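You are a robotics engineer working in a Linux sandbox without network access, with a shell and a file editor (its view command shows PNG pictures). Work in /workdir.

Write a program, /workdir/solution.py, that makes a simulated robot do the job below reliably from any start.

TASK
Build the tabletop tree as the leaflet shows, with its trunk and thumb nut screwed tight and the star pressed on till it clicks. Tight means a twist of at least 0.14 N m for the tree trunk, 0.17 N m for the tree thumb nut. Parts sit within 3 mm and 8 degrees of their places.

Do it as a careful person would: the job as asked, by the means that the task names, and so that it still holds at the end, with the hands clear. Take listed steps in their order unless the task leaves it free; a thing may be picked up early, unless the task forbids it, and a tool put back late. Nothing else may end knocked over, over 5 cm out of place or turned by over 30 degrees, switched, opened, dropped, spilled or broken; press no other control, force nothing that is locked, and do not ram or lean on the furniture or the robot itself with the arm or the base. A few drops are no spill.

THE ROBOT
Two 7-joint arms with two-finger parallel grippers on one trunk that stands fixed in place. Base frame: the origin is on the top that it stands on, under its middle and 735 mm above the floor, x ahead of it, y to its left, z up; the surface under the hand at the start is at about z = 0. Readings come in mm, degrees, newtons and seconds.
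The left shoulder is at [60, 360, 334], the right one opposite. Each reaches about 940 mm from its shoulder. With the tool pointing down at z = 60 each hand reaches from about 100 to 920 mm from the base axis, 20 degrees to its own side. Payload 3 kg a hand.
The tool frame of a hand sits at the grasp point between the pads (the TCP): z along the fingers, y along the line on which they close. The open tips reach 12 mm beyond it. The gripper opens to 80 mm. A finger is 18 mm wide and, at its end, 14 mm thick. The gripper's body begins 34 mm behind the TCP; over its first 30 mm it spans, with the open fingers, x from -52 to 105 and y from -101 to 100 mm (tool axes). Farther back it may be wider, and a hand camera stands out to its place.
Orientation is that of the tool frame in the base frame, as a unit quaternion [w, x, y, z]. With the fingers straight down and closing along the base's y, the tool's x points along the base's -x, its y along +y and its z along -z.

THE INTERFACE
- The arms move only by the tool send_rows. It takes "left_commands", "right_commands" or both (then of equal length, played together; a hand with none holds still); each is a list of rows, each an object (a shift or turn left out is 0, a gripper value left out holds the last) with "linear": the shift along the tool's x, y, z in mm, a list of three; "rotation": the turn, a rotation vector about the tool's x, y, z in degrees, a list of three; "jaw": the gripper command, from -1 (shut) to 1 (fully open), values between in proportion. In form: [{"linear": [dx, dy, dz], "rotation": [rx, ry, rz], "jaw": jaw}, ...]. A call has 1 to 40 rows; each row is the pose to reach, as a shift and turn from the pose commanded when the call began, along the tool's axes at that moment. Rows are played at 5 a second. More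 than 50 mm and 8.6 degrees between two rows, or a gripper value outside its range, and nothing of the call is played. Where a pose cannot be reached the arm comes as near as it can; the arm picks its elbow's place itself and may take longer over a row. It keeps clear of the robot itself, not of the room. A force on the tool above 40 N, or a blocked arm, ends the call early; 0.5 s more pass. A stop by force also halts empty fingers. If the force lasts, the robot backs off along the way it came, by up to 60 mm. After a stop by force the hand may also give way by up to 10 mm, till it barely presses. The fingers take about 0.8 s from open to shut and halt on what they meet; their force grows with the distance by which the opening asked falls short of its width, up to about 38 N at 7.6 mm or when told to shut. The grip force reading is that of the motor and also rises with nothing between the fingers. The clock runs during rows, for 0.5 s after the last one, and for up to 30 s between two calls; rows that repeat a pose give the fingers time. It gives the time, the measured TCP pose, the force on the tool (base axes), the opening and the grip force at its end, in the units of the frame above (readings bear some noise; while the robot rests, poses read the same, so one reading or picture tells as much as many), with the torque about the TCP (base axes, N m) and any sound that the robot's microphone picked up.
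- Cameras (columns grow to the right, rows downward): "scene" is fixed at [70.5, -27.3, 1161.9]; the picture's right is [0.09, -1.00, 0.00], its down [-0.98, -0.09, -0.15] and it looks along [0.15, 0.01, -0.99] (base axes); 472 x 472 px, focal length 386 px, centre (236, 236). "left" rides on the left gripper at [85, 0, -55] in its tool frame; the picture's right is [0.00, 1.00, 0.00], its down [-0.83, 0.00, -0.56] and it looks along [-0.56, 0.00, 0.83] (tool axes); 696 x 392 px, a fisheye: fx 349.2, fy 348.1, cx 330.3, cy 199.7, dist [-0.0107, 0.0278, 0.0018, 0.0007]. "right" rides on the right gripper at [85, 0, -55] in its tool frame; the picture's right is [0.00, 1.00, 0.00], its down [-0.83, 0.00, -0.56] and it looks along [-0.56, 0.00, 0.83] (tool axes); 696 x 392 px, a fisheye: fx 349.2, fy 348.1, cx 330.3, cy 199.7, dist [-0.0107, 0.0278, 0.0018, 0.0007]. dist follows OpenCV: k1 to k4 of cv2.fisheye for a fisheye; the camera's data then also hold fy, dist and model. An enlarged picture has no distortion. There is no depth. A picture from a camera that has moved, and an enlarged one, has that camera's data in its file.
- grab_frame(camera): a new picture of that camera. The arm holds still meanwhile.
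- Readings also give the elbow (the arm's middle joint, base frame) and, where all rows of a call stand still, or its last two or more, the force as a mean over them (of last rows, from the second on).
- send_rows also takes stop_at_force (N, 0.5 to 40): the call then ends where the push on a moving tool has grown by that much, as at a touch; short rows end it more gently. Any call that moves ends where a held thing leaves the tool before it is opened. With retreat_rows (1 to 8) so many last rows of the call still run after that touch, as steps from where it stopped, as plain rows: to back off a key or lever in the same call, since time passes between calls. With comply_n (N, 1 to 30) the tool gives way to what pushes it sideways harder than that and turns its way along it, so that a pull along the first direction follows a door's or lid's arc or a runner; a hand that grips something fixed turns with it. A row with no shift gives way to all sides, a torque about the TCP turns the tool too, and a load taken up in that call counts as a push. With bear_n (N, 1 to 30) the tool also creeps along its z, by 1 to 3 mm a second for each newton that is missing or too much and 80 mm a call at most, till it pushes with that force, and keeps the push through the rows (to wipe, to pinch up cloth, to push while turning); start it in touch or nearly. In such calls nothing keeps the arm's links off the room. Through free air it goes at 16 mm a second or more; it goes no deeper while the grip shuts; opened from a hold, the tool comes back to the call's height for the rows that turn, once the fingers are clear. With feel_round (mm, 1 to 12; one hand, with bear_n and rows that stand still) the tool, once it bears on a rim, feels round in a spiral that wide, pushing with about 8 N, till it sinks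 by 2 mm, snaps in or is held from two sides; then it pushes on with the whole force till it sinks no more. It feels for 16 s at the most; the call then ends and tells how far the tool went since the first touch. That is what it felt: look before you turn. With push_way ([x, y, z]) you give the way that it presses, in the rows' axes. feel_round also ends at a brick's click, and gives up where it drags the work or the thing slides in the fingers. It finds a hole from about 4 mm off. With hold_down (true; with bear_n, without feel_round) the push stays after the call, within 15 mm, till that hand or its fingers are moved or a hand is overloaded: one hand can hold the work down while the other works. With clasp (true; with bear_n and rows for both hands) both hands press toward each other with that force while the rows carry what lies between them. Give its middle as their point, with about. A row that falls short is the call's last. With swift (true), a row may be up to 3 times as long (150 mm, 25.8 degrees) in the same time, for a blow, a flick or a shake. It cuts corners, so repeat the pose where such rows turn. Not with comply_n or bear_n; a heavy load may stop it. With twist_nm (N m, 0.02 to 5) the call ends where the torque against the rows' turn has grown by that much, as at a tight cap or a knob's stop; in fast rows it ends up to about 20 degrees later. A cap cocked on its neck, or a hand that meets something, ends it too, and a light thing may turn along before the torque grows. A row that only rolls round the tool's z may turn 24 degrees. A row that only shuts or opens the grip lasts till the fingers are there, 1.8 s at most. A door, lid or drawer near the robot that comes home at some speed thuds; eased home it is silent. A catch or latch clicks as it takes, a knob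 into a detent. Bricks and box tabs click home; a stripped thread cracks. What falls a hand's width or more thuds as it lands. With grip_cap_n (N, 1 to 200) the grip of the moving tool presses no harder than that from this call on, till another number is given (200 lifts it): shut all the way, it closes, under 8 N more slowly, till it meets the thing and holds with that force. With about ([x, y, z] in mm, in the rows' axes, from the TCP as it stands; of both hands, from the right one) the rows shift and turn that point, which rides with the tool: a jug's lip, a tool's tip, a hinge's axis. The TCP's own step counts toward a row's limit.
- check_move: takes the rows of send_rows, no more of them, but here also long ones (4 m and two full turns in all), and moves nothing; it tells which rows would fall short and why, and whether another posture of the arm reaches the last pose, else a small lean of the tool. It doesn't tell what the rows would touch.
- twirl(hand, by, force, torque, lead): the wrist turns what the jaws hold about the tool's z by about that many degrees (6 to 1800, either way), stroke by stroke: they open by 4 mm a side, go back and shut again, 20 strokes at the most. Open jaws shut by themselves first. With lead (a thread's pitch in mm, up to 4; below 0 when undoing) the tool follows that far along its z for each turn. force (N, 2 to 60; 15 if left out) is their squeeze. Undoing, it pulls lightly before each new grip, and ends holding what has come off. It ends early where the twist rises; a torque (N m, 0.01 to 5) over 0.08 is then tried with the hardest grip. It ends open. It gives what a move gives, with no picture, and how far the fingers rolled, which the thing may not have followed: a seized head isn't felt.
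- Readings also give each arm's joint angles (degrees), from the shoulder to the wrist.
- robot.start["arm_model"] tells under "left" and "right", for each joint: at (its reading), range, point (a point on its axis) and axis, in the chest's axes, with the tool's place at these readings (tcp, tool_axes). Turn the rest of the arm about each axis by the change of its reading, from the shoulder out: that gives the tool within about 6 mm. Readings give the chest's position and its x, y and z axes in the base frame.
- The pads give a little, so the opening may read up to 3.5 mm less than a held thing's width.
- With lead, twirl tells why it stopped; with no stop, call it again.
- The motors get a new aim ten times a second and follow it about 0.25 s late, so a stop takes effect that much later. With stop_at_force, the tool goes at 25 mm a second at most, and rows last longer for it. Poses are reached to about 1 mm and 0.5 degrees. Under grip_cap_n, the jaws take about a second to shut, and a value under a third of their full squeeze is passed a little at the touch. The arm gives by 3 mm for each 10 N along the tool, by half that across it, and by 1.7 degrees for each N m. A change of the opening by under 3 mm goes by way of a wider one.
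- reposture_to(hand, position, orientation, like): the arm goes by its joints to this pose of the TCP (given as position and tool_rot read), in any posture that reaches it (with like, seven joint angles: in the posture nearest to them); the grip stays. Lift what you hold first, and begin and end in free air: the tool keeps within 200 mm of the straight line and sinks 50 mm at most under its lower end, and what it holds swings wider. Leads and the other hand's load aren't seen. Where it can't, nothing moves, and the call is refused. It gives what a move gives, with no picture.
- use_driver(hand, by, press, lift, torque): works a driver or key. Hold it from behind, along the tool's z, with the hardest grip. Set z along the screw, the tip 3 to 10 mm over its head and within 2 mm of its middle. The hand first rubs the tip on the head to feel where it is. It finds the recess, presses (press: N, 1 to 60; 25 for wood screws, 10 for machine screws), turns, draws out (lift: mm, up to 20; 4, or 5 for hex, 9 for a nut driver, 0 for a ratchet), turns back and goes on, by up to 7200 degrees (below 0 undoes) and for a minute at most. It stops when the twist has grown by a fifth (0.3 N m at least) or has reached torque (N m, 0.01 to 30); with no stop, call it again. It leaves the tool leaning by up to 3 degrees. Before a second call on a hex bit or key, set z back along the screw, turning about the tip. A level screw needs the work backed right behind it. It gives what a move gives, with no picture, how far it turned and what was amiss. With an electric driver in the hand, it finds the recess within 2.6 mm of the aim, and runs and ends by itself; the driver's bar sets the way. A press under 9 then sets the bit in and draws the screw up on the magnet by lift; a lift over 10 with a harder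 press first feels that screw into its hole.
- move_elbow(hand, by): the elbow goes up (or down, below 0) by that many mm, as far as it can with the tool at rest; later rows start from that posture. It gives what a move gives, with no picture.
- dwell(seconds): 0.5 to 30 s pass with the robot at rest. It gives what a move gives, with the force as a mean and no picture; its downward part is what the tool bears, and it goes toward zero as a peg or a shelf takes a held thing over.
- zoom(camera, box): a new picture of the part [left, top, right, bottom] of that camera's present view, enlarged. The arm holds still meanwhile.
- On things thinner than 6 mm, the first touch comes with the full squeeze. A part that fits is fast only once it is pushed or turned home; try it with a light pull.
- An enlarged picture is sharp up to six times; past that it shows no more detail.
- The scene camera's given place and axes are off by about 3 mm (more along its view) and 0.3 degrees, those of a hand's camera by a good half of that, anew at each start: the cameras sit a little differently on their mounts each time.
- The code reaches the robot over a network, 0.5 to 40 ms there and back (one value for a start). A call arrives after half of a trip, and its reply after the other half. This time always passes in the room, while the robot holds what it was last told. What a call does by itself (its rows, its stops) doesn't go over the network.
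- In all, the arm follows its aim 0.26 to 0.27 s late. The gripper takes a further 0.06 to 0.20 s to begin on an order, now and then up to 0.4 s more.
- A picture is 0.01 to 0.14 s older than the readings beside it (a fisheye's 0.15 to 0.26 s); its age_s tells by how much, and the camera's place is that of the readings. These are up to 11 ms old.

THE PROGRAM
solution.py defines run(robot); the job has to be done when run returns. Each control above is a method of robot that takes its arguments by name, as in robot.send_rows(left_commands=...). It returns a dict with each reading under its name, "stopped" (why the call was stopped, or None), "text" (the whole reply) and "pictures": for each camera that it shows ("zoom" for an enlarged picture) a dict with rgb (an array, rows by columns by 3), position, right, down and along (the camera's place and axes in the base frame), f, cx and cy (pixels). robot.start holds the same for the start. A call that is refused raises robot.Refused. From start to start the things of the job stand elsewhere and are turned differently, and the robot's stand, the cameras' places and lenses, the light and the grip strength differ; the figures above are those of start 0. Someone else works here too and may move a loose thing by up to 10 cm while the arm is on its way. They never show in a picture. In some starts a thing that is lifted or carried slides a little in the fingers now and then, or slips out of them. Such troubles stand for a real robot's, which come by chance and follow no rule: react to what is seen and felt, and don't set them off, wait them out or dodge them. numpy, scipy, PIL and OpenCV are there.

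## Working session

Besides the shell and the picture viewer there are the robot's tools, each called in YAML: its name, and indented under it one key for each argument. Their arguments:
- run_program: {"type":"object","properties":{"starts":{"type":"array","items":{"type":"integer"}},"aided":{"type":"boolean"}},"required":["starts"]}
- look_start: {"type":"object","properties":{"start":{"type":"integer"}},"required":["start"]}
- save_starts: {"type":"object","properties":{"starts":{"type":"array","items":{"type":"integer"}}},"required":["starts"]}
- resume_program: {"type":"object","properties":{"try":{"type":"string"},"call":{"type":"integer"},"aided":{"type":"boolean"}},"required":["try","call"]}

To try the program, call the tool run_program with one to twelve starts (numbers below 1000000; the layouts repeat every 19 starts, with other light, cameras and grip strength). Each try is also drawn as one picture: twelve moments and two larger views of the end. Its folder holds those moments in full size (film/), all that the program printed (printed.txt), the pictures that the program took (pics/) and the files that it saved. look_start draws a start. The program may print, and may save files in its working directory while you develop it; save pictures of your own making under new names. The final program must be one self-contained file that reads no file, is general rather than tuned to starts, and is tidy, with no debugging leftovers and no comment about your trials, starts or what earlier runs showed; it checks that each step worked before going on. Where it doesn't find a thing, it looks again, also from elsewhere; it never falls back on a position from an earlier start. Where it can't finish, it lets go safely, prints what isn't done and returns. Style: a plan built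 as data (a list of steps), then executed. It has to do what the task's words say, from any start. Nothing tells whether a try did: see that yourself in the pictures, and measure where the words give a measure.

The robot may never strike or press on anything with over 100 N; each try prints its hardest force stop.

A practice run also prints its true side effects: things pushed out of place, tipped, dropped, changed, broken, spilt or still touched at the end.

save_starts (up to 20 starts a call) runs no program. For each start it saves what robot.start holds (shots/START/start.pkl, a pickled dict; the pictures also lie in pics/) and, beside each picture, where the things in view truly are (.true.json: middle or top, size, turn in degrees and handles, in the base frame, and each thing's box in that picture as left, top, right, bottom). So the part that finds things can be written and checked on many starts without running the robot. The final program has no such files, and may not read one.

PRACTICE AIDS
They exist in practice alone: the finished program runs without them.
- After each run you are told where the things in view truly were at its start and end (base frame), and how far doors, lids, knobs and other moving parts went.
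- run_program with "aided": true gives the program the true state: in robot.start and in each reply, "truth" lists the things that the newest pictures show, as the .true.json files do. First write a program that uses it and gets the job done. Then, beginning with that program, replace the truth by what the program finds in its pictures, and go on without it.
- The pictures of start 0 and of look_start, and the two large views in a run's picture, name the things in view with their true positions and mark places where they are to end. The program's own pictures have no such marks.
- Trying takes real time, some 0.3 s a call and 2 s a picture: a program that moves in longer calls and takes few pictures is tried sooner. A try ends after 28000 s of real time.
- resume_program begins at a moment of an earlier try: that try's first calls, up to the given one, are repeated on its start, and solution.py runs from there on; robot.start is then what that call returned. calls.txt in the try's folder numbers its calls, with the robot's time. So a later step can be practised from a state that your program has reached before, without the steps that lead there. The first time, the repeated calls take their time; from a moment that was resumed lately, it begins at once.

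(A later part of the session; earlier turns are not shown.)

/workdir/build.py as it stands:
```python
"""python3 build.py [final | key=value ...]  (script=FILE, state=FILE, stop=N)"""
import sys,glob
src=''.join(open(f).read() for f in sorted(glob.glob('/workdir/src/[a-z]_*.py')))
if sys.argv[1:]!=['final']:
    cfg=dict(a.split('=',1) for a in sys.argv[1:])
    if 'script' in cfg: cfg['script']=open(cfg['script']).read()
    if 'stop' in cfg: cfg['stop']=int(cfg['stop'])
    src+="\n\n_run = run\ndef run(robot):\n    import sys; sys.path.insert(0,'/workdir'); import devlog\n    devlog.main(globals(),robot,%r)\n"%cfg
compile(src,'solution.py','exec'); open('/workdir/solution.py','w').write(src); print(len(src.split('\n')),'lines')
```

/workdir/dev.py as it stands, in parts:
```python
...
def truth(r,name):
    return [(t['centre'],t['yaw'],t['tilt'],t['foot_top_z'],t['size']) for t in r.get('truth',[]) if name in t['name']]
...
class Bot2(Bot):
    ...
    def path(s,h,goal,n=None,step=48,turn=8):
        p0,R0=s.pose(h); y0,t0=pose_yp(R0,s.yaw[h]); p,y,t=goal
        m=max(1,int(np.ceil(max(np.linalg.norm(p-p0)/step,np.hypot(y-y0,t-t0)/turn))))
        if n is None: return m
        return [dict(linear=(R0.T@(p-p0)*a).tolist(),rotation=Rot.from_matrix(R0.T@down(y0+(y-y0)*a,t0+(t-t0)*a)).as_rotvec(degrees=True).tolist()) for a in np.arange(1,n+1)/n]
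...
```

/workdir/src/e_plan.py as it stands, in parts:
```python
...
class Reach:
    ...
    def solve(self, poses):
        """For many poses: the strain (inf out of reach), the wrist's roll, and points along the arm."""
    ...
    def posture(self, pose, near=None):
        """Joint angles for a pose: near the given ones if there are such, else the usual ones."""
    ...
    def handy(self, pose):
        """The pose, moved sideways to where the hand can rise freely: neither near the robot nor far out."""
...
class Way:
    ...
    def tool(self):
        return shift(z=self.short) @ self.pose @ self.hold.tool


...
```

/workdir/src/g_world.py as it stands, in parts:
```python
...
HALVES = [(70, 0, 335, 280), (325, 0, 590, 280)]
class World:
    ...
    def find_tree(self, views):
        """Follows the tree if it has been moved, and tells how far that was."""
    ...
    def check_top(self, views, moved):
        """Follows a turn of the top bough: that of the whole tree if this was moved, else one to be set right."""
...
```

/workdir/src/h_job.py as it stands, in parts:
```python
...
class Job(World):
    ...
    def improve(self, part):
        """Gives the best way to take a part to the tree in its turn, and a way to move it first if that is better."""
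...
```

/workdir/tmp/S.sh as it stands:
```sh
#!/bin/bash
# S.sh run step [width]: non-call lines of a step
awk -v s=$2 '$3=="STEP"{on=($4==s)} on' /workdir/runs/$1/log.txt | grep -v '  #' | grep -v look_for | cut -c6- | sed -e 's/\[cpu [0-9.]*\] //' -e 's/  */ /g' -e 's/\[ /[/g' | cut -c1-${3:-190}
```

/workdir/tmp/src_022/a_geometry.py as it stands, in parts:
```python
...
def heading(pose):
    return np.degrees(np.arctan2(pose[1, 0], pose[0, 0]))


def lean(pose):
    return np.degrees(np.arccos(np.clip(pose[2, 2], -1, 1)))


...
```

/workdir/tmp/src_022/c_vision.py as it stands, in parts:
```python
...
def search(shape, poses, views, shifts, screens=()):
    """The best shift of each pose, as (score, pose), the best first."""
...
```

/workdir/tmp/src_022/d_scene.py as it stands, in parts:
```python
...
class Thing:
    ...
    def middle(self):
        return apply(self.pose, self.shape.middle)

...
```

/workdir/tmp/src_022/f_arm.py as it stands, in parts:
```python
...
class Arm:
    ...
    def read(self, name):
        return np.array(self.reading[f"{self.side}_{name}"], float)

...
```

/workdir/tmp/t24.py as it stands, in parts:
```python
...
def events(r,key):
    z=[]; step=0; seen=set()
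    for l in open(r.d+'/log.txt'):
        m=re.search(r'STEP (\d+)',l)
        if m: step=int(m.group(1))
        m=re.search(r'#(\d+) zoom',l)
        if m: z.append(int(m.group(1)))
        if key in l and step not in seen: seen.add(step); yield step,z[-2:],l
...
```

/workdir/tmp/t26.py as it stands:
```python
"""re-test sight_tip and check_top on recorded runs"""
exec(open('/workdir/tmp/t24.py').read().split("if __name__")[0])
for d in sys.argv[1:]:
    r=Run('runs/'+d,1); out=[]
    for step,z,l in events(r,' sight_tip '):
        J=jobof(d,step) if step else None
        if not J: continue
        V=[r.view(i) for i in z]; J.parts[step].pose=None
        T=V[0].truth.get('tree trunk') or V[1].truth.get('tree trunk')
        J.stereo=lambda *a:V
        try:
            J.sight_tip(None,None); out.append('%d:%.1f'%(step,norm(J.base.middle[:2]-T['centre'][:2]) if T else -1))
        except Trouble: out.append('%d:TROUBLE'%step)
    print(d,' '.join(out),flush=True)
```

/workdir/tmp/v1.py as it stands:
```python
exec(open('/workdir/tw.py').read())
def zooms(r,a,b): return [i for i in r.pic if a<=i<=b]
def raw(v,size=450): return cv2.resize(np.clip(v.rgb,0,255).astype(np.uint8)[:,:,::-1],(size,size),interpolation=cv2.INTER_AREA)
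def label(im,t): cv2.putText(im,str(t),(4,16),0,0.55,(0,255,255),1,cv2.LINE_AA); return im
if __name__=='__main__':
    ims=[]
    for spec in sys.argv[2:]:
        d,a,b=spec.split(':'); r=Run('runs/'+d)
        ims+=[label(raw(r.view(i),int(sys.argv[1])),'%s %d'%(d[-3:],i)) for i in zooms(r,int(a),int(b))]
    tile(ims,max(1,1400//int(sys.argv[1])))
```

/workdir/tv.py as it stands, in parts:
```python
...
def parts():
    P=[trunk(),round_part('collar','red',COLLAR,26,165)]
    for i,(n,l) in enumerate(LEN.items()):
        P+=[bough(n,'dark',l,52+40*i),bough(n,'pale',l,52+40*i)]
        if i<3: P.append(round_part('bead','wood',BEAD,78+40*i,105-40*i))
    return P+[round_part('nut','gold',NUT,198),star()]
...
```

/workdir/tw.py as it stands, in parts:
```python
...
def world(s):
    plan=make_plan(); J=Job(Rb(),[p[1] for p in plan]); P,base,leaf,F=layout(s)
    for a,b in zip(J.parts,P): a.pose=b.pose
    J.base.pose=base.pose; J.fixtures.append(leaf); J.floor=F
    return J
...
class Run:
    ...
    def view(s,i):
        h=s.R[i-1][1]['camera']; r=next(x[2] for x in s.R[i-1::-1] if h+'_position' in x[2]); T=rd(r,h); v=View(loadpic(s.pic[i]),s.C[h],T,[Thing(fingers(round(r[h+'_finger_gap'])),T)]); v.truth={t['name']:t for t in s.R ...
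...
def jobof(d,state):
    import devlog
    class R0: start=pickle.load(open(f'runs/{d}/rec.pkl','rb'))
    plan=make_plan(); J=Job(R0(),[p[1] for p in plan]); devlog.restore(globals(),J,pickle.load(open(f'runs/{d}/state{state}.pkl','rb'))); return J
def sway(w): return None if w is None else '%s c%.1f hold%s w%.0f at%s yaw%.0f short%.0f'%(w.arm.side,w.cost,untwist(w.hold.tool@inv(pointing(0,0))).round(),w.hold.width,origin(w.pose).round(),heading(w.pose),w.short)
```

```bash
cd /workdir; sed -i '2s/.*/exec(open("\/workdir\/tmp\/t24.py").read().rsplit("if __name__",1)[0])/' tmp/t26.py
(python3 tmp/t26.py 022_start32 022_start113 021_start82 022_start52 022_start93 022_start161 022_start200 > tmp/o1.txt 2>&1 &)
cat > tmp/t27.py <<'EOF'
import sys; sys.path.insert(0,'/workdir')
exec(open('/workdir/tw.py').read())
J=world(15)
for i in (5,6):
  p=J.parts[i]; print(p.name,p.middle.round(),heading(p.pose),lean(p.pose))
  t,put=J.improve(p); print(sway(t),sway(put))
  w=t or put.before
  R=w.arm.reach; print(R.solve(w.tool[None])[:2],R.posture(w.tool).round(), R.rolls, R.posture(R.handy(w.tool)).round())
EOF
python3 tmp/t27.py; sleep 45; cat tmp/o1.txt
```

```text
long dark bough [154. 113.  13.] 87.0 0.0
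None right c1.3 hold[-21.   0.  17.   0.   0.   0.] w14 at[195. 175.   9.] yaw135 short0
(array([0.14]), array([8.63])) [ 64.  27.  10. 141. -21.  13.   7.] [-119.  209.] [ 48.  26.  16. 144. -33.  13.   8.]
long pale bough [221. -93.  22.] 177.0 8.537736462515939e-07
left c4.3 hold[-59.   0.  17.   0. -10.   0.] w14 at[221. -93.   9.] yaw-3 short0 None
(array([0.43]), array([89.85])) [ 60.  26.  13. 140. -53.  19. 119.] [-209.  119.] [ 39.  25.  24. 143. -68.  20. 124.]
022_start32 1:0.5 2:0.3 3:0.5 4:0.5 5:0.3 6:0.6 7:1.1 8:0.4 9:0.6 10:1.0 11:1.1 12:0.4
022_start113 1:0.9 2:0.5 3:0.4 4:0.7 5:0.5 6:0.3 7:0.5 8:0.3 9:0.5 10:1.1 11:0.9 12:0.5 13:0.4 14:0.3
021_start82 1:0.1 2:0.6 3:0.5 4:0.7 5:0.2 6:0.3 7:0.4 8:1.0 9:0.8 10:0.6 11:0.1 12:1.3 13:0.4 14:0.3
022_start52 1:0.8 2:0.4 3:0.7 4:0.1 5:0.6 6:TROUBLE 7:0.2 8:0.6 9:0.3 10:0.0 11:0.7 12:0.4 13:0.6 14:0.4
022_start93 1:0.7 2:0.5 3:0.6 4:0.5 5:0.5 6:0.7 7:0.6 8:0.3 9:0.8 10:0.5 11:0.4 12:0.4 13:0.2 14:0.5
```

```bash
cd /workdir; cat tmp/o1.txt | tail -2; tmp/S.sh 022_start52 6; cat > tmp/t28.py <<'EOF'
exec(open("/workdir/tmp/t24.py").read().rsplit("if __name__",1)[0])
r=Run('runs/022_start52',1)
print([(s,z) for s,z,l in events(r,' sight_tip ') if s==6])
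EOF
python3 tmp/t28.py; cat tmp/v1.py
```

```text
022_start93 1:0.7 2:0.5 3:0.6 4:0.5 5:0.5 6:0.7 7:0.6 8:0.3 9:0.8 10:0.5 11:0.4 12:0.4 13:0.2 14:0.5
022_start161 1:0.3 2:0.7 3:TROUBLE 4:0.7 5:0.6 6:0.8 7:0.4 8:0.8 9:0.1 10:0.1 11:0.2 12:0.4 13:0.3 14:0.3
 819 STEP 6 long pale bough (after call 463)
 819 improve long pale bough: take None / put left c3.0 hold[-21.9 0. 16.8 0. -20. 0. ] w14 at[265. -280. 9.] short0
 832 sight long pale bough [165. -230.3 21.2] y11.9 err [0. -0.3 0.2] yaw -0.1 tilt 6.0/6 like [0.2, 0.8, 0.8]
 840 take long pale bough
 849 improve long pale bough: take left c2.6 hold[-46.2 0. 16.7 0. -30. 0. ] w14 at[265. -280. 9.] short0 / put None
 856 sight long pale bough [265.3 -279.7 22.3] y179.8 err [0.3 0.3 0.3] yaw -0.2 tilt 0.0/0 like [0.81, 0.82, 0.82]
 865 take long pale bough
 867 sight_tip TROUBLE the long pale bough has left the fingers
 867 PRINT long pale bough: the long pale bough has left the fingers
 890 find_tree base [370.1 39.4 22. ] y0.0 no truth
 890 improve long pale bough: take left c2.7 hold[-59.9 0. 16.8 0. -20. 0. ] w14 at[277.2 -280.9 9. ] short0 / put None
 906 sight long pale bough [275.8 -280.8 22.2] y178.8 err [-1.2 0.2 0.2] yaw -0.2 tilt 0.0/0 like [0.82, 0.81, 0.81]
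 914 take long pale bough
 924 sight_tip base [370.4 39.5 21.6] y0.0 err [0.4 -0.5 -5.4] yaw -90.0 tilt 0.0/0 tyaw -90.0 agr [0.57, 0.62] trunk err [0.4 -0.5 -0.9] yaw -4.0 tilt 0.0/0
 926 watch 1 skew [0.6 -0.9 0.2] agr [0.66]
 926 sight_held change [-0.4 0. 0.5 -0.1 -0.4 -0. ] err [0.3 0.3 -0.4] yaw 0.2 tilt 0.6/0 agr [0.82, 0.82]
 933 watch 1 skew [0.6 -0.9 0.2] agr [0.82]
 933 sight_held change [-0.5 -0.2 -0.3 -0.1 0.3 0.2] err [0.2 -0.1 -0.3] yaw 0.0 tilt 0.4/0 agr [0.78, 0.78]
 933 sunk True
 933 enter left c0.2 hold[-59.3 0. 15.2 0.1 -20.4 0.1] w14 at[370.4 39.5 102.6] short0 peck [-0. 0. 0.]
 939 lower True left -0.2
 943 lower True left -0.9
 947 lower True left 1.5
 957 find_on_rod True long pale bough [370. 39.6 116.1] y0.8 err [0. -0.4 0.1] yaw -0.2 tilt 0.3/0 miss [-0.4 0.1 0.4 0.3 -0.2 0.8] like [0.76, 0.75]
 957 carry_out True
[(6, [486, 489])]
exec(open('/workdir/tw.py').read())
def zooms(r,a,b): return [i for i in r.pic if a<=i<=b]
def raw(v,size=450): return cv2.resize(np.clip(v.rgb,0,255).astype(np.uint8)[:,:,::-1],(size,size),interpolation=cv2.INTER_AREA)
def label(im,t): cv2.putText(im,str(t),(4,16),0,0.55,(0,255,255),1,cv2.LINE_AA); return im
if __name__=='__main__':
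    ims=[]
    for spec in sys.argv[2:]:
        d,a,b=spec.split(':'); r=Run('runs/'+d)
        ims+=[label(raw(r.view(i),int(sys.argv[1])),'%s %d'%(d[-3:],i)) for i in zooms(r,int(a),int(b))]
    tile(ims,max(1,1400//int(sys.argv[1])))
```

```bash
cd /workdir; cat > tmp/t29.py <<'EOF'
exec(open("/workdir/tmp/t24.py").read().rsplit("if __name__",1)[0])
for d in sys.argv[1:]:
    L=open('runs/%s/log.txt'%d).read()
    if 'find_tree' not in L: continue
    r=Run('runs/'+d,1); z=[]; step=0; out=[]
    for l in L.split('\n'):
        m=re.search(r'STEP (\d+)',l)
        if m: step=int(m.group(1))
        m=re.search(r'#(\d+) zoom',l)
        if m:
            i=int(m.group(1))
            z=z+[i] if tuple(r.R[i-1][1]['box']) in HALVES else []
        if ' find_tree ' in l and z:
            J=jobof(d,step); V=[r.view(i) for i in z]; z=[]
            tops=[p for p in J.parts if p.placed and p.lopsided][-1:]
            mv=J.find_tree(V); due=J.due; J.check_top(V,mv>15)
            T=[v.truth.get('tree '+tops[0].name) for v in V] if tops else []
            T=[t for t in T if t]
            out.append('%d:mv%.0f %s %s'%(step,mv,'UNPLACED %.0f'%heading(tops[0].pose) if J.due is not due else '',T[0]['yaw'] if T else ''))
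    print(d,' | '.join(out),flush=True)
EOF
python3 tmp/t29.py $(ls runs | grep -e ^020 -e ^021) > tmp/o1.txt 2>&1 & python3 tmp/t29.py $(ls runs | grep -e ^022 ); wait; cat tmp/o1.txt
```

```text
022_start134 10:mv0   | 10:mv0   | 10:mv0  
022_start161 3:mv0   | 8:mv0  
022_start32 12:mv2   | 12:mv2   | 12:mv2   | 12:mv2   | 12:mv2   | 12:mv2   | 12:mv2   | 12:mv2   | 12:mv2  
022_start52 5:mv0   | 5:mv0   | 6:mv2  
022_start72 1:mv0   | 5:mv0   | 5:mv2   | 5:mv2  
```

```bash
cd /workdir; rm -f tmp/abort; rm -rf tmp/src_024; cp -r src tmp/src_024; python3 build.py; df -h /workdir | tail -1; free -g | head -2
```

```text
2058 lines
/dev/vda        252G  3.4G   78G   5% /
               total        used        free      shared  buff/cache   available
Mem:               3           0           3           0           0           3
```

run_program:
  starts: [210,222,224,214,221,225,211,216]
  aided: true

```text
start 210: the program ran to its end; ended at 1727 s after 1045 calls; force stops 0; side effects: none; picture: runs/024_start210/film.png
truly, at the start (base frame, mm): tree collar middle [249.0, -42.0, 19.0], turned -109.0 degrees; longest dark bough middle [403.0, 159.0, 22.0], turned 147.0 degrees; longest pale bough middle [415.0, -254.0, 22.0], turned 98.0 degrees; wooden bead middle [178.0, -133.0, 16.0], turned 49.0 degrees; long dark bough middle [218.0, 240.0, 22.0], turned -142.0 degrees; long pale bough middle [248.0, -407.0, 22.0], turned -93.0 degrees; wooden bead middle [78.0, -228.0, 7.0], turned -130.0 degrees; short dark bough middle [362.0, 47.0, 22.0], turned -7.0 degrees; short pale bough middle [131.0, -183.0, 19.0], turned 176.0 degrees; wooden bead middle [297.0, -296.0, 16.0], turned 40.0 degrees; shortest dark bough middle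 [495.0, -74.0, 22.0], turned 66.0 degrees; shortest pale bough middle [354.0, -246.0, 22.0], turned 73.0 degrees; tree trunk middle [490.0, -190.0, 108.0], turned -90.0 degrees; tree thumb nut middle [143.0, 64.0, 5.0], turned -135.0 degrees; tree star middle [220.0, -240.0, 45.0], turned -90.0 degrees; leaflet middle [634.0, -60.0, 142.0], turned -90.0 degrees
truly, at the end (base frame, mm): tree collar middle [370.0, -63.0, 45.0], turned -133.0 degrees; longest dark bough middle [371.0, -63.0, 76.0], turned 90.0 degrees; longest pale bough middle [371.0, -63.0, 76.0], turned -180.0 degrees; wooden bead middle [371.0, -62.0, 96.0], turned 119.0 degrees; long dark bough middle [371.0, -62.0, 116.0], turned -91.0 degrees; long pale bough middle [371.0, -62.0, 116.0], turned 179.0 degrees; wooden bead middle [371.0, -62.0, 176.0], turned -46.0 degrees; short dark bough middle [370.0, -62.0, 156.0], turned 89.0 degrees; short pale bough middle [370.0, -62.0, 156.0], turned -1.0 degrees; wooden bead middle [371.0, -62.0, 136.0], turned 158.0 degrees; shortest dark bough middle [370.0, -62.0, 196.0], turned -91.0 degrees; shortest pale bough middle [370.0, -62.0, 196.0], turned -1.0 degrees; tree trunk middle [371.0, -62.0, 134.0], turned 29.0 degrees; tree thumb nut middle [371.0, -62.0, 214.0], turned -167.0 degrees; tree star middle [371.0, -62.0, 250.0], turned -90.0 degrees
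long dark bough: no room for the hand
long pale bough: the hand met something
bead: no room for the hand
The tree is built.

start 222: the program ran to its end; ended at 1446 s after 830 calls; force stops 0; side effects: none; picture: runs/024_start222/film.png
truly, at the start (base frame, mm): tree collar middle [540.0, 70.0, 19.0], turned -90.0 degrees; longest dark bough middle [363.0, 276.0, 22.0], turned 179.0 degrees; longest pale bough middle [451.0, -357.0, 22.0], turned -112.0 degrees; wooden bead middle [345.0, 55.0, 16.0], turned -109.0 degrees; long dark bough middle [276.0, 153.0, 22.0], turned 90.0 degrees; long pale bough middle [548.0, -300.0, 22.0], turned -95.0 degrees; wooden bead middle [436.0, 86.0, 16.0], turned 54.0 degrees; short dark bough middle [539.0, 241.0, 22.0], turned 155.0 degrees; short pale bough middle [305.0, -389.0, 22.0], turned -146.0 degrees; wooden bead middle [163.0, -214.0, 7.0], turned 146.0 degrees; shortest dark bough middle [266.0, -70.0, 22.0], turned -34.0 degrees; shortest pale bough middle [370.0, -195.0, 22.0], turned 138.0 degrees; tree trunk middle [540.0, -190.0, 108.0], turned -90.0 degrees; tree thumb nut middle [214.0, 68.0, 14.0], turned 37.0 degrees; tree star middle [270.0, -240.0, 45.0], turned -90.0 degrees; leaflet middle [684.0, -60.0, 142.0], turned -90.0 degrees
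truly, at the end (base frame, mm): tree collar middle [419.0, -59.0, 45.0], turned -5.0 degrees; longest dark bough middle [420.0, -60.0, 76.0], turned -90.0 degrees; longest pale bough middle [421.0, -60.0, 76.0], turned 180.0 degrees; wooden bead middle [421.0, -60.0, 136.0], turned -146.0 degrees; long dark bough middle [420.0, -59.0, 116.0], turned 90.0 degrees; long pale bough middle [420.0, -59.0, 116.0], turned 0.0 degrees; wooden bead middle [420.0, -59.0, 176.0], turned 32.0 degrees; short dark bough middle [420.0, -60.0, 156.0], turned 89.0 degrees; short pale bough middle [421.0, -60.0, 156.0], turned 179.0 degrees; wooden bead middle [420.0, -60.0, 96.0], turned -114.0 degrees; shortest dark bough middle [420.0, -59.0, 196.0], turned -91.0 degrees; shortest pale bough middle [420.0, -59.0, 196.0], turned 179.0 degrees; tree trunk middle [420.0, -59.0, 134.0], turned 40.0 degrees; tree thumb nut middle [420.0, -59.0, 214.0], turned 70.0 degrees; tree star middle [420.0, -59.0, 250.0], turned -90.0 degrees
collar: the fingers shut to 0.0 mm, not on 54 mm
The tree is built.

start 224: the program ran to its end; ended at 1560 s after 914 calls; force stops 0; side effects: none; picture: runs/024_start224/film.png
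truly, at the start (base frame, mm): tree collar middle [448.0, 119.0, 19.0], turned 5.0 degrees; longest dark bough middle [507.0, 213.0, 22.0], turned 83.0 degrees; longest pale bough middle [496.0, -325.0, 22.0], turned -114.0 degrees; wooden bead middle [340.0, 189.0, 16.0], turned 13.0 degrees; long dark bough middle [154.0, 113.0, 13.0], turned 87.0 degrees; long pale bough middle [221.0, -93.0, 22.0], turned 177.0 degrees; wooden bead middle [222.0, 39.0, 16.0], turned -14.0 degrees; short dark bough middle [593.0, 212.0, 22.0], turned 144.0 degrees; short pale bough middle [271.0, -352.0, 22.0], turned 121.0 degrees; wooden bead middle [526.0, -85.0, 16.0], turned -157.0 degrees; shortest dark bough middle [332.0, 294.0, 22.0], turned -73.0 degrees; shortest pale bough middle [363.0, -212.0, 22.0], turned -18.0 degrees; tree trunk middle [540.0, -190.0, 108.0], turned -90.0 degrees; tree thumb nut middle [285.0, -22.0, 14.0], turned 44.0 degrees; tree star middle [270.0, -240.0, 45.0], turned -90.0 degrees; leaflet middle [684.0, -60.0, 142.0], turned -90.0 degrees
truly, at the end (base frame, mm): tree collar middle [420.0, -60.0, 45.0], turned 14.0 degrees; longest dark bough middle [421.0, -59.0, 76.0], turned 90.0 degrees; longest pale bough middle [421.0, -59.0, 76.0], turned 0.0 degrees; wooden bead middle [420.0, -60.0, 136.0], turned -4.0 degrees; long dark bough middle [420.0, -61.0, 116.0], turned 90.0 degrees; long pale bough middle [420.0, -61.0, 116.0], turned 0.0 degrees; wooden bead middle [420.0, -60.0, 96.0], turned -23.0 degrees; short dark bough middle [420.0, -60.0, 156.0], turned 89.0 degrees; short pale bough middle [420.0, -60.0, 156.0], turned 179.0 degrees; wooden bead middle [420.0, -60.0, 176.0], turned -19.0 degrees; shortest dark bough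 middle [420.0, -60.0, 196.0], turned -91.0 degrees; shortest pale bough middle [420.0, -60.0, 196.0], turned -1.0 degrees; tree trunk middle [420.0, -60.0, 134.0], turned 30.0 degrees; tree thumb nut middle [420.0, -60.0, 214.0], turned -165.0 degrees; tree star middle [420.0, -60.0, 250.0], turned -90.0 degrees
shortest pale bough: the fingers shut to 0.1 mm, not on 14 mm
The tree is built.

start 214: the program ran to its end; ended at 1573 s after 914 calls; force stops 0; side effects: none; picture: runs/024_start214/film.png
truly, at the start (base frame, mm): tree collar middle [402.0, 162.0, 19.0], turned 4.0 degrees; longest dark bough middle [213.0, 362.0, 22.0], turned 121.0 degrees; longest pale bough middle [489.0, -210.0, 22.0], turned -180.0 degrees; wooden bead middle [246.0, 111.0, 16.0], turned 41.0 degrees; long dark bough middle [328.0, 401.0, 22.0], turned 81.0 degrees; long pale bough middle [304.0, -134.0, 22.0], turned 102.0 degrees; wooden bead middle [404.0, 296.0, 16.0], turned 35.0 degrees; short dark bough middle [468.0, 351.0, 22.0], turned 165.0 degrees; short pale bough middle [134.0, -23.0, 19.0], turned -133.0 degrees; wooden bead middle [181.0, 150.0, 16.0], turned 149.0 degrees; shortest dark bough middle [303.0, 176.0, 22.0], turned 4.0 degrees; shortest pale bough middle [483.0, -262.0, 22.0], turned -25.0 degrees; tree trunk middle [490.0, -90.0, 108.0], turned -90.0 degrees; tree thumb nut middle [481.0, 103.0, 14.0], turned 56.0 degrees; tree star middle [220.0, -140.0, 45.0], turned -90.0 degrees; leaflet middle [634.0, 40.0, 142.0], turned -90.0 degrees
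truly, at the end (base frame, mm): tree collar middle [371.0, 41.0, 45.0], turned -158.0 degrees; longest dark bough middle [372.0, 40.0, 76.0], turned 89.0 degrees; longest pale bough middle [372.0, 40.0, 76.0], turned -1.0 degrees; wooden bead middle [372.0, 40.0, 176.0], turned -1.0 degrees; long dark bough middle [371.0, 41.0, 116.0], turned 90.0 degrees; long pale bough middle [371.0, 41.0, 116.0], turned 179.0 degrees; wooden bead middle [372.0, 41.0, 96.0], turned 24.0 degrees; short dark bough middle [371.0, 41.0, 156.0], turned 88.0 degrees; short pale bough middle [371.0, 41.0, 156.0], turned -2.0 degrees; wooden bead middle [371.0, 41.0, 136.0], turned 97.0 degrees; shortest dark bough middle [371.0, 41.0, 196.0], turned 88.0 degrees; shortest pale bough middle [372.0, 41.0, 196.0], turned 178.0 degrees; tree trunk middle [371.0, 40.0, 134.0], turned 0.0 degrees; tree thumb nut middle [371.0, 40.0, 214.0], turned -10.0 degrees; tree star middle [371.0, 40.0, 250.0], turned -90.0 degrees
The tree is built.

start 221: the program ran to its end; ended at 1686 s after 1036 calls; force stops 0; side effects: none; picture: runs/024_start221/film.png
truly, at the start (base frame, mm): tree collar middle [223.0, 186.0, 19.0], turned 44.0 degrees; longest dark bough middle [465.0, 370.0, 22.0], turned -115.0 degrees; longest pale bough middle [460.0, -225.0, 22.0], turned -90.0 degrees; wooden bead middle [458.0, 195.0, 16.0], turned 153.0 degrees; long dark bough middle [235.0, 59.0, 22.0], turned -174.0 degrees; long pale bough middle [340.0, -225.0, 22.0], turned -90.0 degrees; wooden bead middle [570.0, 299.0, 16.0], turned 152.0 degrees; short dark bough middle [311.0, 369.0, 22.0], turned 63.0 degrees; short pale bough middle [193.0, -55.0, 19.0], turned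 59.0 degrees; wooden bead middle [290.0, -73.0, 16.0], turned 128.0 degrees; shortest dark bough middle [354.0, 242.0, 22.0], turned 109.0 degrees; shortest pale bough middle [279.0, -252.0, 22.0], turned -25.0 degrees; tree trunk middle [540.0, -90.0, 108.0], turned -90.0 degrees; tree thumb nut middle [398.0, -111.0, 14.0], turned -9.0 degrees; tree star middle [270.0, -140.0, 45.0], turned -90.0 degrees; leaflet middle [684.0, 40.0, 142.0], turned -90.0 degrees
truly, at the end (base frame, mm): tree collar middle [420.0, 42.0, 45.0], turned -17.0 degrees; longest dark bough middle [420.0, 40.0, 76.0], turned -94.0 degrees; longest pale bough middle [420.0, 40.0, 76.0], turned -4.0 degrees; wooden bead middle [420.0, 41.0, 136.0], turned -9.0 degrees; long dark bough middle [420.0, 41.0, 116.0], turned -94.0 degrees; long pale bough middle [420.0, 41.0, 116.0], turned -3.0 degrees; wooden bead middle [420.0, 41.0, 96.0], turned -79.0 degrees; short dark bough middle [420.0, 41.0, 156.0], turned 92.0 degrees; short pale bough middle [420.0, 41.0, 156.0], turned 3.0 degrees; wooden bead middle [420.0, 41.0, 176.0], turned -137.0 degrees; shortest dark bough middle [419.0, 41.0, 196.0], turned 88.0 degrees; shortest pale bough middle [419.0, 41.0, 196.0], turned -2.0 degrees; tree trunk middle [419.0, 41.0, 134.0], turned 18.0 degrees; tree thumb nut middle [419.0, 41.0, 214.0], turned 29.0 degrees; tree star middle [419.0, 41.0, 250.0], turned -90.0 degrees
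bead: no room for the hand
shortest dark bough: the shortest dark bough is not where it was
shortest pale bough: the tree is not where it was
shortest dark bough: it does not sit in its place
The tree is built.

start 225: the program ran to its end; ended at 1592 s after 946 calls; force stops 0; side effects: none; picture: runs/024_start225/film.png
truly, at the start (base frame, mm): tree collar middle [490.0, 69.0, 19.0], turned -46.0 degrees; longest dark bough middle [409.0, 135.0, 22.0], turned -100.0 degrees; longest pale bough middle [419.0, -470.0, 22.0], turned 93.0 degrees; wooden bead middle [295.0, 167.0, 16.0], turned -12.0 degrees; long dark bough middle [357.0, 59.0, 22.0], turned -97.0 degrees; long pale bough middle [394.0, -310.0, 22.0], turned 28.0 degrees; wooden bead middle [214.0, -199.0, 16.0], turned -87.0 degrees; short dark bough middle [592.0, 185.0, 22.0], turned 23.0 degrees; short pale bough middle [312.0, -469.0, 22.0], turned -90.0 degrees; wooden bead middle [261.0, 102.0, 16.0], turned -124.0 degrees; shortest dark bough middle [486.0, 159.0, 22.0], turned 57.0 degrees; shortest pale bough middle [500.0, -397.0, 22.0], turned -99.0 degrees; tree trunk middle [540.0, -240.0, 108.0], turned -90.0 degrees; tree thumb nut middle [155.0, -215.0, 5.0], turned -63.0 degrees; tree star middle [270.0, -290.0, 45.0], turned -90.0 degrees; leaflet middle [684.0, -110.0, 142.0], turned -90.0 degrees
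truly, at the end (base frame, mm): tree collar middle [421.0, -108.0, 45.0], turned -79.0 degrees; longest dark bough middle [421.0, -110.0, 76.0], turned -90.0 degrees; longest pale bough middle [421.0, -110.0, 76.0], turned 180.0 degrees; long dark bough middle [421.0, -110.0, 116.0], turned -90.0 degrees; long pale bough middle [421.0, -110.0, 116.0], turned 180.0 degrees; short dark bough middle [421.0, -110.0, 156.0], turned -90.0 degrees; short pale bough middle [421.0, -110.0, 156.0], turned -1.0 degrees; wooden bead middle [421.0, -110.0, 176.0], turned -149.0 degrees; shortest dark bough middle [420.0, -110.0, 196.0], turned 89.0 degrees; shortest pale bough middle [420.0, -110.0, 196.0], turned 178.0 degrees; tree trunk middle [421.0, -110.0, 134.0], turned -114.0 degrees; tree thumb nut middle [421.0, -110.0, 214.0], turned 14.0 degrees; tree star middle [421.0, -110.0, 250.0], turned -90.0 degrees
long dark bough: reposture_to was refused: it found no way there; nothing moved
short dark bough: the short dark bough is not where it was
The tree is built.

start 211: the program ran to its end; ended at 1368 s after 1045 calls; force stops 0; side effects: none; picture: runs/024_start211/film.png
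truly, at the start (base frame, mm): tree collar middle [540.0, 170.0, 19.0], turned -90.0 degrees; longest dark bough middle [400.0, 305.0, 22.0], turned -90.0 degrees; longest pale bough middle [473.0, -290.0, 22.0], turned -81.0 degrees; wooden bead middle [237.0, -33.0, 16.0], turned 39.0 degrees; long dark bough middle [610.0, 335.0, 22.0], turned -142.0 degrees; long pale bough middle [293.0, -261.0, 22.0], turned -167.0 degrees; wooden bead middle [130.0, 106.0, 7.0], turned -79.0 degrees; short dark bough middle [482.0, 404.0, 22.0], turned 100.0 degrees; short pale bough middle [400.0, -225.0, 22.0], turned -90.0 degrees; wooden bead middle [240.0, 147.0, 16.0], turned -95.0 degrees; shortest dark bough middle [292.0, 392.0, 22.0], turned 20.0 degrees; shortest pale bough middle [584.0, -296.0, 22.0], turned 8.0 degrees; tree trunk middle [540.0, -90.0, 108.0], turned -90.0 degrees; tree thumb nut middle [285.0, 195.0, 14.0], turned 150.0 degrees; tree star middle [270.0, -140.0, 45.0], turned -90.0 degrees; leaflet middle [684.0, 40.0, 142.0], turned -90.0 degrees
truly, at the end (base frame, mm): tree collar middle [420.0, 40.0, 45.0], turned -45.0 degrees; longest dark bough middle [420.0, 40.0, 76.0], turned 118.0 degrees; longest pale bough middle [420.0, 40.0, 76.0], turned -154.0 degrees; wooden bead middle [237.0, -33.0, 16.0], turned 39.0 degrees; long dark bough middle [420.0, 39.0, 116.0], turned 90.0 degrees; long pale bough middle [293.0, -261.0, 22.0], turned -167.0 degrees; wooden bead middle [420.0, 40.0, 96.0], turned 73.0 degrees; short dark bough middle [482.0, 404.0, 22.0], turned 100.0 degrees; wooden bead middle [240.0, 147.0, 16.0], turned -95.0 degrees; shortest dark bough middle [292.0, 392.0, 22.0], turned 20.0 degrees; shortest pale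 bough middle [554.0, -344.0, 17.0], turned -70.0 degrees; tree trunk middle [420.0, 40.0, 134.0], turned 22.0 degrees; tree thumb nut middle [285.0, 195.0, 14.0], turned 150.0 degrees; tree star middle [270.0, -140.0, 45.0], turned -90.0 degrees
long dark bough: the long dark bough has left the fingers
long pale bough: the long pale bough is not where it was
long pale bough: the long pale bough is not to be seen
long pale bough: the long pale bough is not to be seen
long pale bough: the long pale bough is not to be seen
long pale bough: the long pale bough is not to be seen
long pale bough: the long pale bough is not to be seen
long pale bough: the long pale bough is not to be seen
long pale bough: the long pale bough is not to be seen
Not done: long pale bough, bead, short dark bough, short pale bough, bead, shortest dark bough, shortest pale bough, thumb nut, star

start 216: the program ran to its end; ended at 1542 s after 876 calls; force stops 0; side effects: none; picture: runs/024_start216/film.png
truly, at the start (base frame, mm): tree collar middle [381.0, 28.0, 19.0], turned 173.0 degrees; longest dark bough middle [577.0, 172.0, 22.0], turned 161.0 degrees; longest pale bough middle [584.0, -443.0, 22.0], turned 92.0 degrees; wooden bead middle [307.0, -77.0, 16.0], turned 40.0 degrees; long dark bough middle [406.0, 242.0, 22.0], turned 52.0 degrees; long pale bough middle [273.0, -400.0, 22.0], turned 176.0 degrees; wooden bead middle [233.0, 133.0, 16.0], turned -123.0 degrees; short dark bough middle [241.0, 71.0, 22.0], turned 179.0 degrees; short pale bough middle [400.0, -375.0, 22.0], turned -90.0 degrees; wooden bead middle [283.0, -174.0, 16.0], turned 120.0 degrees; shortest dark bough middle [391.0, 124.0, 22.0], turned -58.0 degrees; shortest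 pale bough middle [516.0, -437.0, 22.0], turned 26.0 degrees; tree trunk middle [540.0, -240.0, 108.0], turned -90.0 degrees; tree thumb nut middle [235.0, -338.0, 14.0], turned -98.0 degrees; tree star middle [270.0, -290.0, 45.0], turned -90.0 degrees; leaflet middle [684.0, -110.0, 142.0], turned -90.0 degrees
truly, at the end (base frame, mm): tree collar middle [421.0, -110.0, 45.0], turned 166.0 degrees; longest dark bough middle [422.0, -108.0, 76.0], turned -90.0 degrees; longest pale bough middle [422.0, -108.0, 76.0], turned 180.0 degrees; wooden bead middle [421.0, -109.0, 176.0], turned 27.0 degrees; long dark bough middle [422.0, -109.0, 116.0], turned 89.0 degrees; long pale bough middle [422.0, -109.0, 116.0], turned 179.0 degrees; short dark bough middle [421.0, -109.0, 156.0], turned 89.0 degrees; short pale bough middle [421.0, -108.0, 156.0], turned -1.0 degrees; shortest dark bough middle [421.0, -109.0, 196.0], turned -92.0 degrees; shortest pale bough middle [421.0, -109.0, 196.0], turned -2.0 degrees; tree trunk middle [422.0, -108.0, 134.0], turned 25.0 degrees; tree thumb nut middle [422.0, -108.0, 214.0], turned -15.0 degrees; tree star middle [422.0, -108.0, 250.0], turned -90.0 degrees
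short pale bough: the short pale bough is not where it was
The tree is built.
```

```bash
cd /workdir; tmp/S.sh 024_start211 5 200; echo; tmp/S.sh 024_start211 6 200 | head -30; grep look_for runs/024_start211/log.txt | cut -c1-700 | head -4
```

```text
 536 STEP 5 long dark bough (after call 287)
 536 improve long dark bough: take left c7.9 hold[-60.2 0. 16.7 0. -30. 0. ] w14 at[608.5 334.4 9. ] short0 / put None
 550 sight long dark bough [610.4 335.3 22.1] y38.1 err [0.4 0.3 0.1] yaw 0.1 tilt 0.0/0 like [0.8, 0.81, 0.81]
 559 take long dark bough
 561 sight_tip TROUBLE the long dark bough has left the fingers
 561 PRINT long dark bough: the long dark bough has left the fingers
 592 find_tree base [420. 39.5 22. ] y0.0 no truth
 592 check_top due long dark bough
 592 improve long dark bough: take left c4.4 hold[-60.2 0. 16.7 0. -30. 0. ] w14 at[599.3 326.5 9. ] short0 / put None
 607 sight long dark bough [600.2 325.9 22.1] y37.8 err [0.2 -0.1 0.1] yaw -0.2 tilt 0.0/0 like [0.8, 0.81, 0.82]
 616 take long dark bough
 630 sight_tip base [420.3 40.2 22.7] y0.0 err [0.3 0.2 -4.3] yaw -90.0 tilt 0.0/0 tyaw -90.0 agr [0.07, 0.19] trunk err [0.3 0.2 0.2] yaw -22.0 tilt 0.0/0
 632 watch 1 skew [1.5 -0.1 1. ] agr [0.82]
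 632 sight_held change [0.3 -0.2 0.6 0.4 -0.8 0.4] err [0.1 0. 0.8] yaw 0.4 tilt 0.9/1 agr [0.85, 0.63]
 639 watch 1 skew [1.5 -0.1 1. ] agr [0.63]
 639 sight_held change [-0.1 0.2 0.1 0.2 0.1 -0.2] err [0.1 0.3 0.8] yaw 0.1 tilt 0.3/0 agr [0.85, 0.85]
 639 sunk True
 639 enter left c0.1 hold[-59.5 -0.2 15.3 -0.3 -30.8 -0.5] w14 at[420.3 40.2 103.7] short0 peck [-0. 0. 0.]
 645 lower True left 0.1
 650 lower True left -0.0
 652 lower True left 0.8
 659 find_on_rod True long dark bough [420.4 39.4 116.4] y89.9 err [0.4 0.4 0.4] yaw -0.1 tilt 0.4/0 miss [-0.7 -0.1 -0.2 -0.3 -0.2 -0.1] like [0.68, 0.68]
 659 carry_out True

 659 STEP 6 long pale bough (after call 381)
 659 improve long pale bough: take left c2.6 hold[-46.2 0. 16.7 0. -30. 0. ] w14 at[291.3 -261.3 9. ] short0 / put None
 671 sight TROUBLE the long pale bough is not where it was
 671 take TROUBLE the long pale bough is not where it was
 671 PRINT long pale bough: the long pale bough is not where it was
 713 find_tree base [420.3 40.2 22.7] y0.0 no truth
 739 find_tree base [420.3 40.2 22.7] y0.0 no truth
 773 find_tree base [420.3 40.2 22.7] y0.0 no truth
 773 PRINT long pale bough: the long pale bough is not to be seen
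 813 find_tree base [420.3 40.2 22.7] y0.0 no truth
 837 find_tree base [420.3 40.2 22.7] y0.0 no truth
 870 find_tree base [420.3 40.2 22.7] y0.0 no truth
 870 PRINT long pale bough: the long pale bough is not to be seen
 910 find_tree base [420.3 40.2 22.7] y0.0 no truth
 933 find_tree base [420.3 40.2 22.7] y0.0 no truth
 967 find_tree base [420.3 40.2 22.7] y0.0 no truth
 967 PRINT long pale bough: the long pale bough is not to be seen
 1007 find_tree base [420.3 40.2 22.7] y0.0 no truth
 1031 find_tree base [420.3 40.2 22.7] y0.0 no truth
 1066 find_tree base [420.3 40.2 22.7] y0.0 no truth
 1066 PRINT long pale bough: the long pale bough is not to be seen
 1105 find_tree base [420.3 40.2 22.7] y0.0 no truth
 1130 find_tree base [420.3 40.2 22.7] y0.0 no truth
 1167 find_tree base [420.3 40.2 22.7] y0.0 no truth
 1167 PRINT long pale bough: the long pale bough is not to be seen
 1207 find_tree base [420.3 40.2 22.7] y0.0 no truth
 1231 find_tree base [420.3 40.2 22.7] y0.0 no truth
 1266 find_tree base [420.3 40.2 22.7] y0.0 no truth
 1266 PRINT long pale bough: the long pale bough is not to be seen
 1306 find_tree base [420.3 40.2 22.7] y0.0 no truth
  70    23 look_for [cpu 8.6] base [419.  39.  22.] | trunk [539. -92. 107.] | collar [539. 170.  19.] | longest dark bough [399. 304.  22.] | longest pale bough [ 472. -290.   22.] | bead [129. 105.   7.] | long dark bough [609. 334.  22.] | long pale bough [ 292. -261.   22.] | bead [236. -34.  16.] | short dark bough [481. 403.  22.] | short pale bough [ 399. -225.   22.] | bead [239. 146.  16.] | shortest dark bough [291. 392.  22.] | shortest pale bough [ 583. -297.   22.] | thumb nut [283. 194.  14.] | star [ 269. -140.   45.]
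1273   592 look_for [cpu 3.1] base [420.  40.  22.] | long dark bough [599. 327.  22.] | long pale bough [ 291. -261.   22.] | bead [235. -33.  16.] | short dark bough [481. 404.  22.] | short pale bough [ 400. -225.   22.] | bead [239. 148.  16.] | shortest dark bough [292. 393.  22.] | shortest pale bough [ 584. -297.   22.] | thumb nut [284. 195.  14.] | star [ 268. -140.   45.]
1604   773 look_for TROUBLE the long pale bough is not to be seen
1760   870 look_for TROUBLE the long pale bough is not to be seen
```

View /workdir/runs/024_start211/film.png

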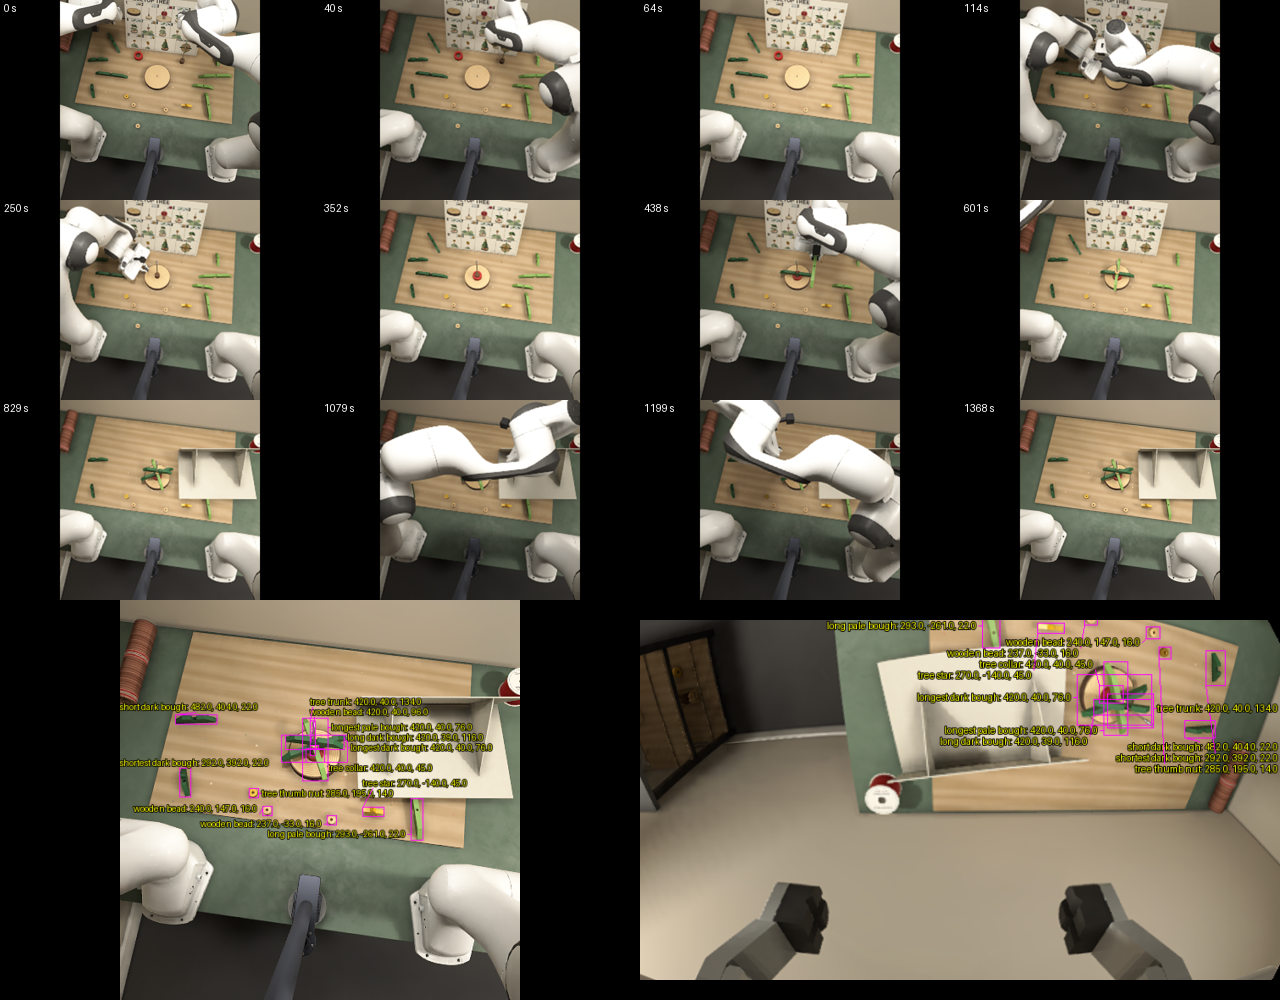

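```bash
cd /workdir; awk '{ if ($3 ~ /^#/) { n=substr($3,2)+0 } } n>=368 && n<=396' runs/024_start211/log.txt | cut -c6-200 | sed -e 's/  */ /g'; python3 tmp/v1.py 460 024_start211:374:396
```

```text
 638 #368 send_ l n11 stop_=3.5 p[421.1, 99.7, 240.7] F[0.2, 0.1, 0.2] Tz-0.03 gap13.1 q[152, 54, 38, -102] 
 639 #369 dwell
 639 #370 zoom camer=left box=[258, 256, 394, 392] 
 639 #371 zoom camer=right box=[503, 69, 603, 169] 
 639 watch [cpu 0.0] 1 skew [ 1.5 -0.1 1. ] agr [0.63]
 639 sight_held [cpu 0.2] change [-0.1 0.2 0.1 0.2 0.1 -0.2] err [0.1 0.3 0.8] yaw 0.1 tilt 0.3/0 agr [0.85, 0.85]
 639 sunk [cpu 0.2] True
 639 enter [cpu 0.8] left c0.1 hold[-59.5 -0.2 15.3 -0.3 -30.8 -0.5] w14 at[420.3 40.2 103.7] short0 peck [-0. 0. 0.]
 645 #372 send_ l n26 stop_=3 p[420.5, 99.6, 216.0] F[0.0, 0.3, 0.5] Tz-0.01 gap13.1 q[152, 58, 35, -106] 
 645 lower [cpu 0.0] True left 0.1
 650 #373 send_ l n24 stop_=6 p[420.9, 99.0, 122.9] F[0.0, 0.5, 0.5] Tz-0.04 gap13.1 q[149, 74, 25, -125] 
 650 lower [cpu 0.0] True left -0.0
 652 #374 send_ l n5 stop_=4 p[420.5, 99.0, 118.7] F[-0.3, -0.2, 1.6] Tz-0.05 gap13.1 q[149, 76, 25, -127] 
 652 lower [cpu 0.0] True left 0.8
 653 #375 send_ l n1 p[420.5, 98.6, 117.3] F[0.2, 0.2, 0.9] Tz0.01 gap23.4 q[149, 75, 24, -126] 
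 655 #376 send_ l n8 p[505.6, 98.8, 132.5] F[0.3, 0.7, -0.3] Tz0.05 gap23.4 q[137, 59, 29, -117] 
 656 #377 dwell
 656 #378 zoom camer=left box=[0, 130, 260, 391] 
 658 #379 send_ l n6 p[399.6, 99.5, 167.0] F[0.7, 0.4, -0.2] Tz-0.01 gap23.4 q[154, 68, 29, -116] 
 659 #380 dwell
 659 #381 zoom camer=left box=[279, 52, 526, 299] 
 659 find_on_rod [cpu 0.5] True long dark bough [420.4 39.4 116.4] y89.9 err [0.4 0.4 0.4] yaw -0.1 tilt 0.4/0 miss [-0.7 -0.1 -0.2 -0.3 -0.2 -0.1] like [0.68, 0.68]
 659 carry_out [cpu 10.8] True
 659 STEP 6 long pale bough (after call 381)
 659 improve [cpu 0.2] long pale bough: take left c2.6 hold[-46.2 0. 16.7 0. -30. 0. ] w14 at[ 291.3 -261.3 9. ] short0 / put None
 662 #382 send_ l n1 p[399.6, 99.4, 166.9] F[0.7, 0.5, 0.4] Tz0.00 gap79.9 q[154, 69, 28, -117] 
 664 #383 send_ l n4 p[398.4, 100.4, 277.3] F[0.0, 0.5, 0.4] Tz0.01 gap79.9 q[154, 52, 43, -97] 
 665 #384 repos l n0 p[396.3, -77.0, 234.2] F[0.0, 0.7, 0.5] Tz-0.01 gap79.9 q[126, 43, 51, -114] 
 667 #385 repos l n0 p[326.7, -211.8, 94.5] F[-0.4, 0.7, -0.6] Tz0.01 gap79.9 q[99, 32, 57, -129] 
 668 #386 send_ l n2 p[328.1, -211.7, 94.6] F[0.0, 0.3, 0.0] Tz0.00 gap79.9 q[99, 32, 57, -130] 
 669 #387 dwell
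 669 #388 zoom camer=left box=[313, 10, 559, 256] 
 670 #389 send_ l n3 p[345.1, -288.9, 94.8] F[0.2, -0.1, 0.3] Tz0.00 gap79.9 q[77, 28, 65, -123] 
 671 #390 dwell
 671 #391 zoom camer=left box=[102, 13, 345, 255] 
 671 sight TROUBLE the long pale bough is not where it was
 671 take TROUBLE the long pale bough is not where it was
 671 PRINT long pale bough: the long pale bough is not where it was
 674 #392 send_ l n2 p[321.3, -251.8, 94.4] F[-0.1, -0.3, -0.3] Tz0.03 gap79.9 q[91, 31, 59, -126] 
 677 #393 repos l n0 p[445.8, -48.1, 328.6] F[0.2, -0.2, 0.5] Tz0.01 gap79.9 q[114, 30, 69, -24] 
 680 #394 repos l n0 p[399.0, 171.7, 434.2] F[-0.9, 0.1, -0.2] Tz0.02 gap79.9 q[136, 29, 80, 78] 
 681 #395 send_ l n2 p[399.0, 171.5, 434.2] F[-0.4, 0.2, 0.6] Tz-0.01 gap79.9 q[136, 29, 80, 78] 
 682 #396 dwell
```

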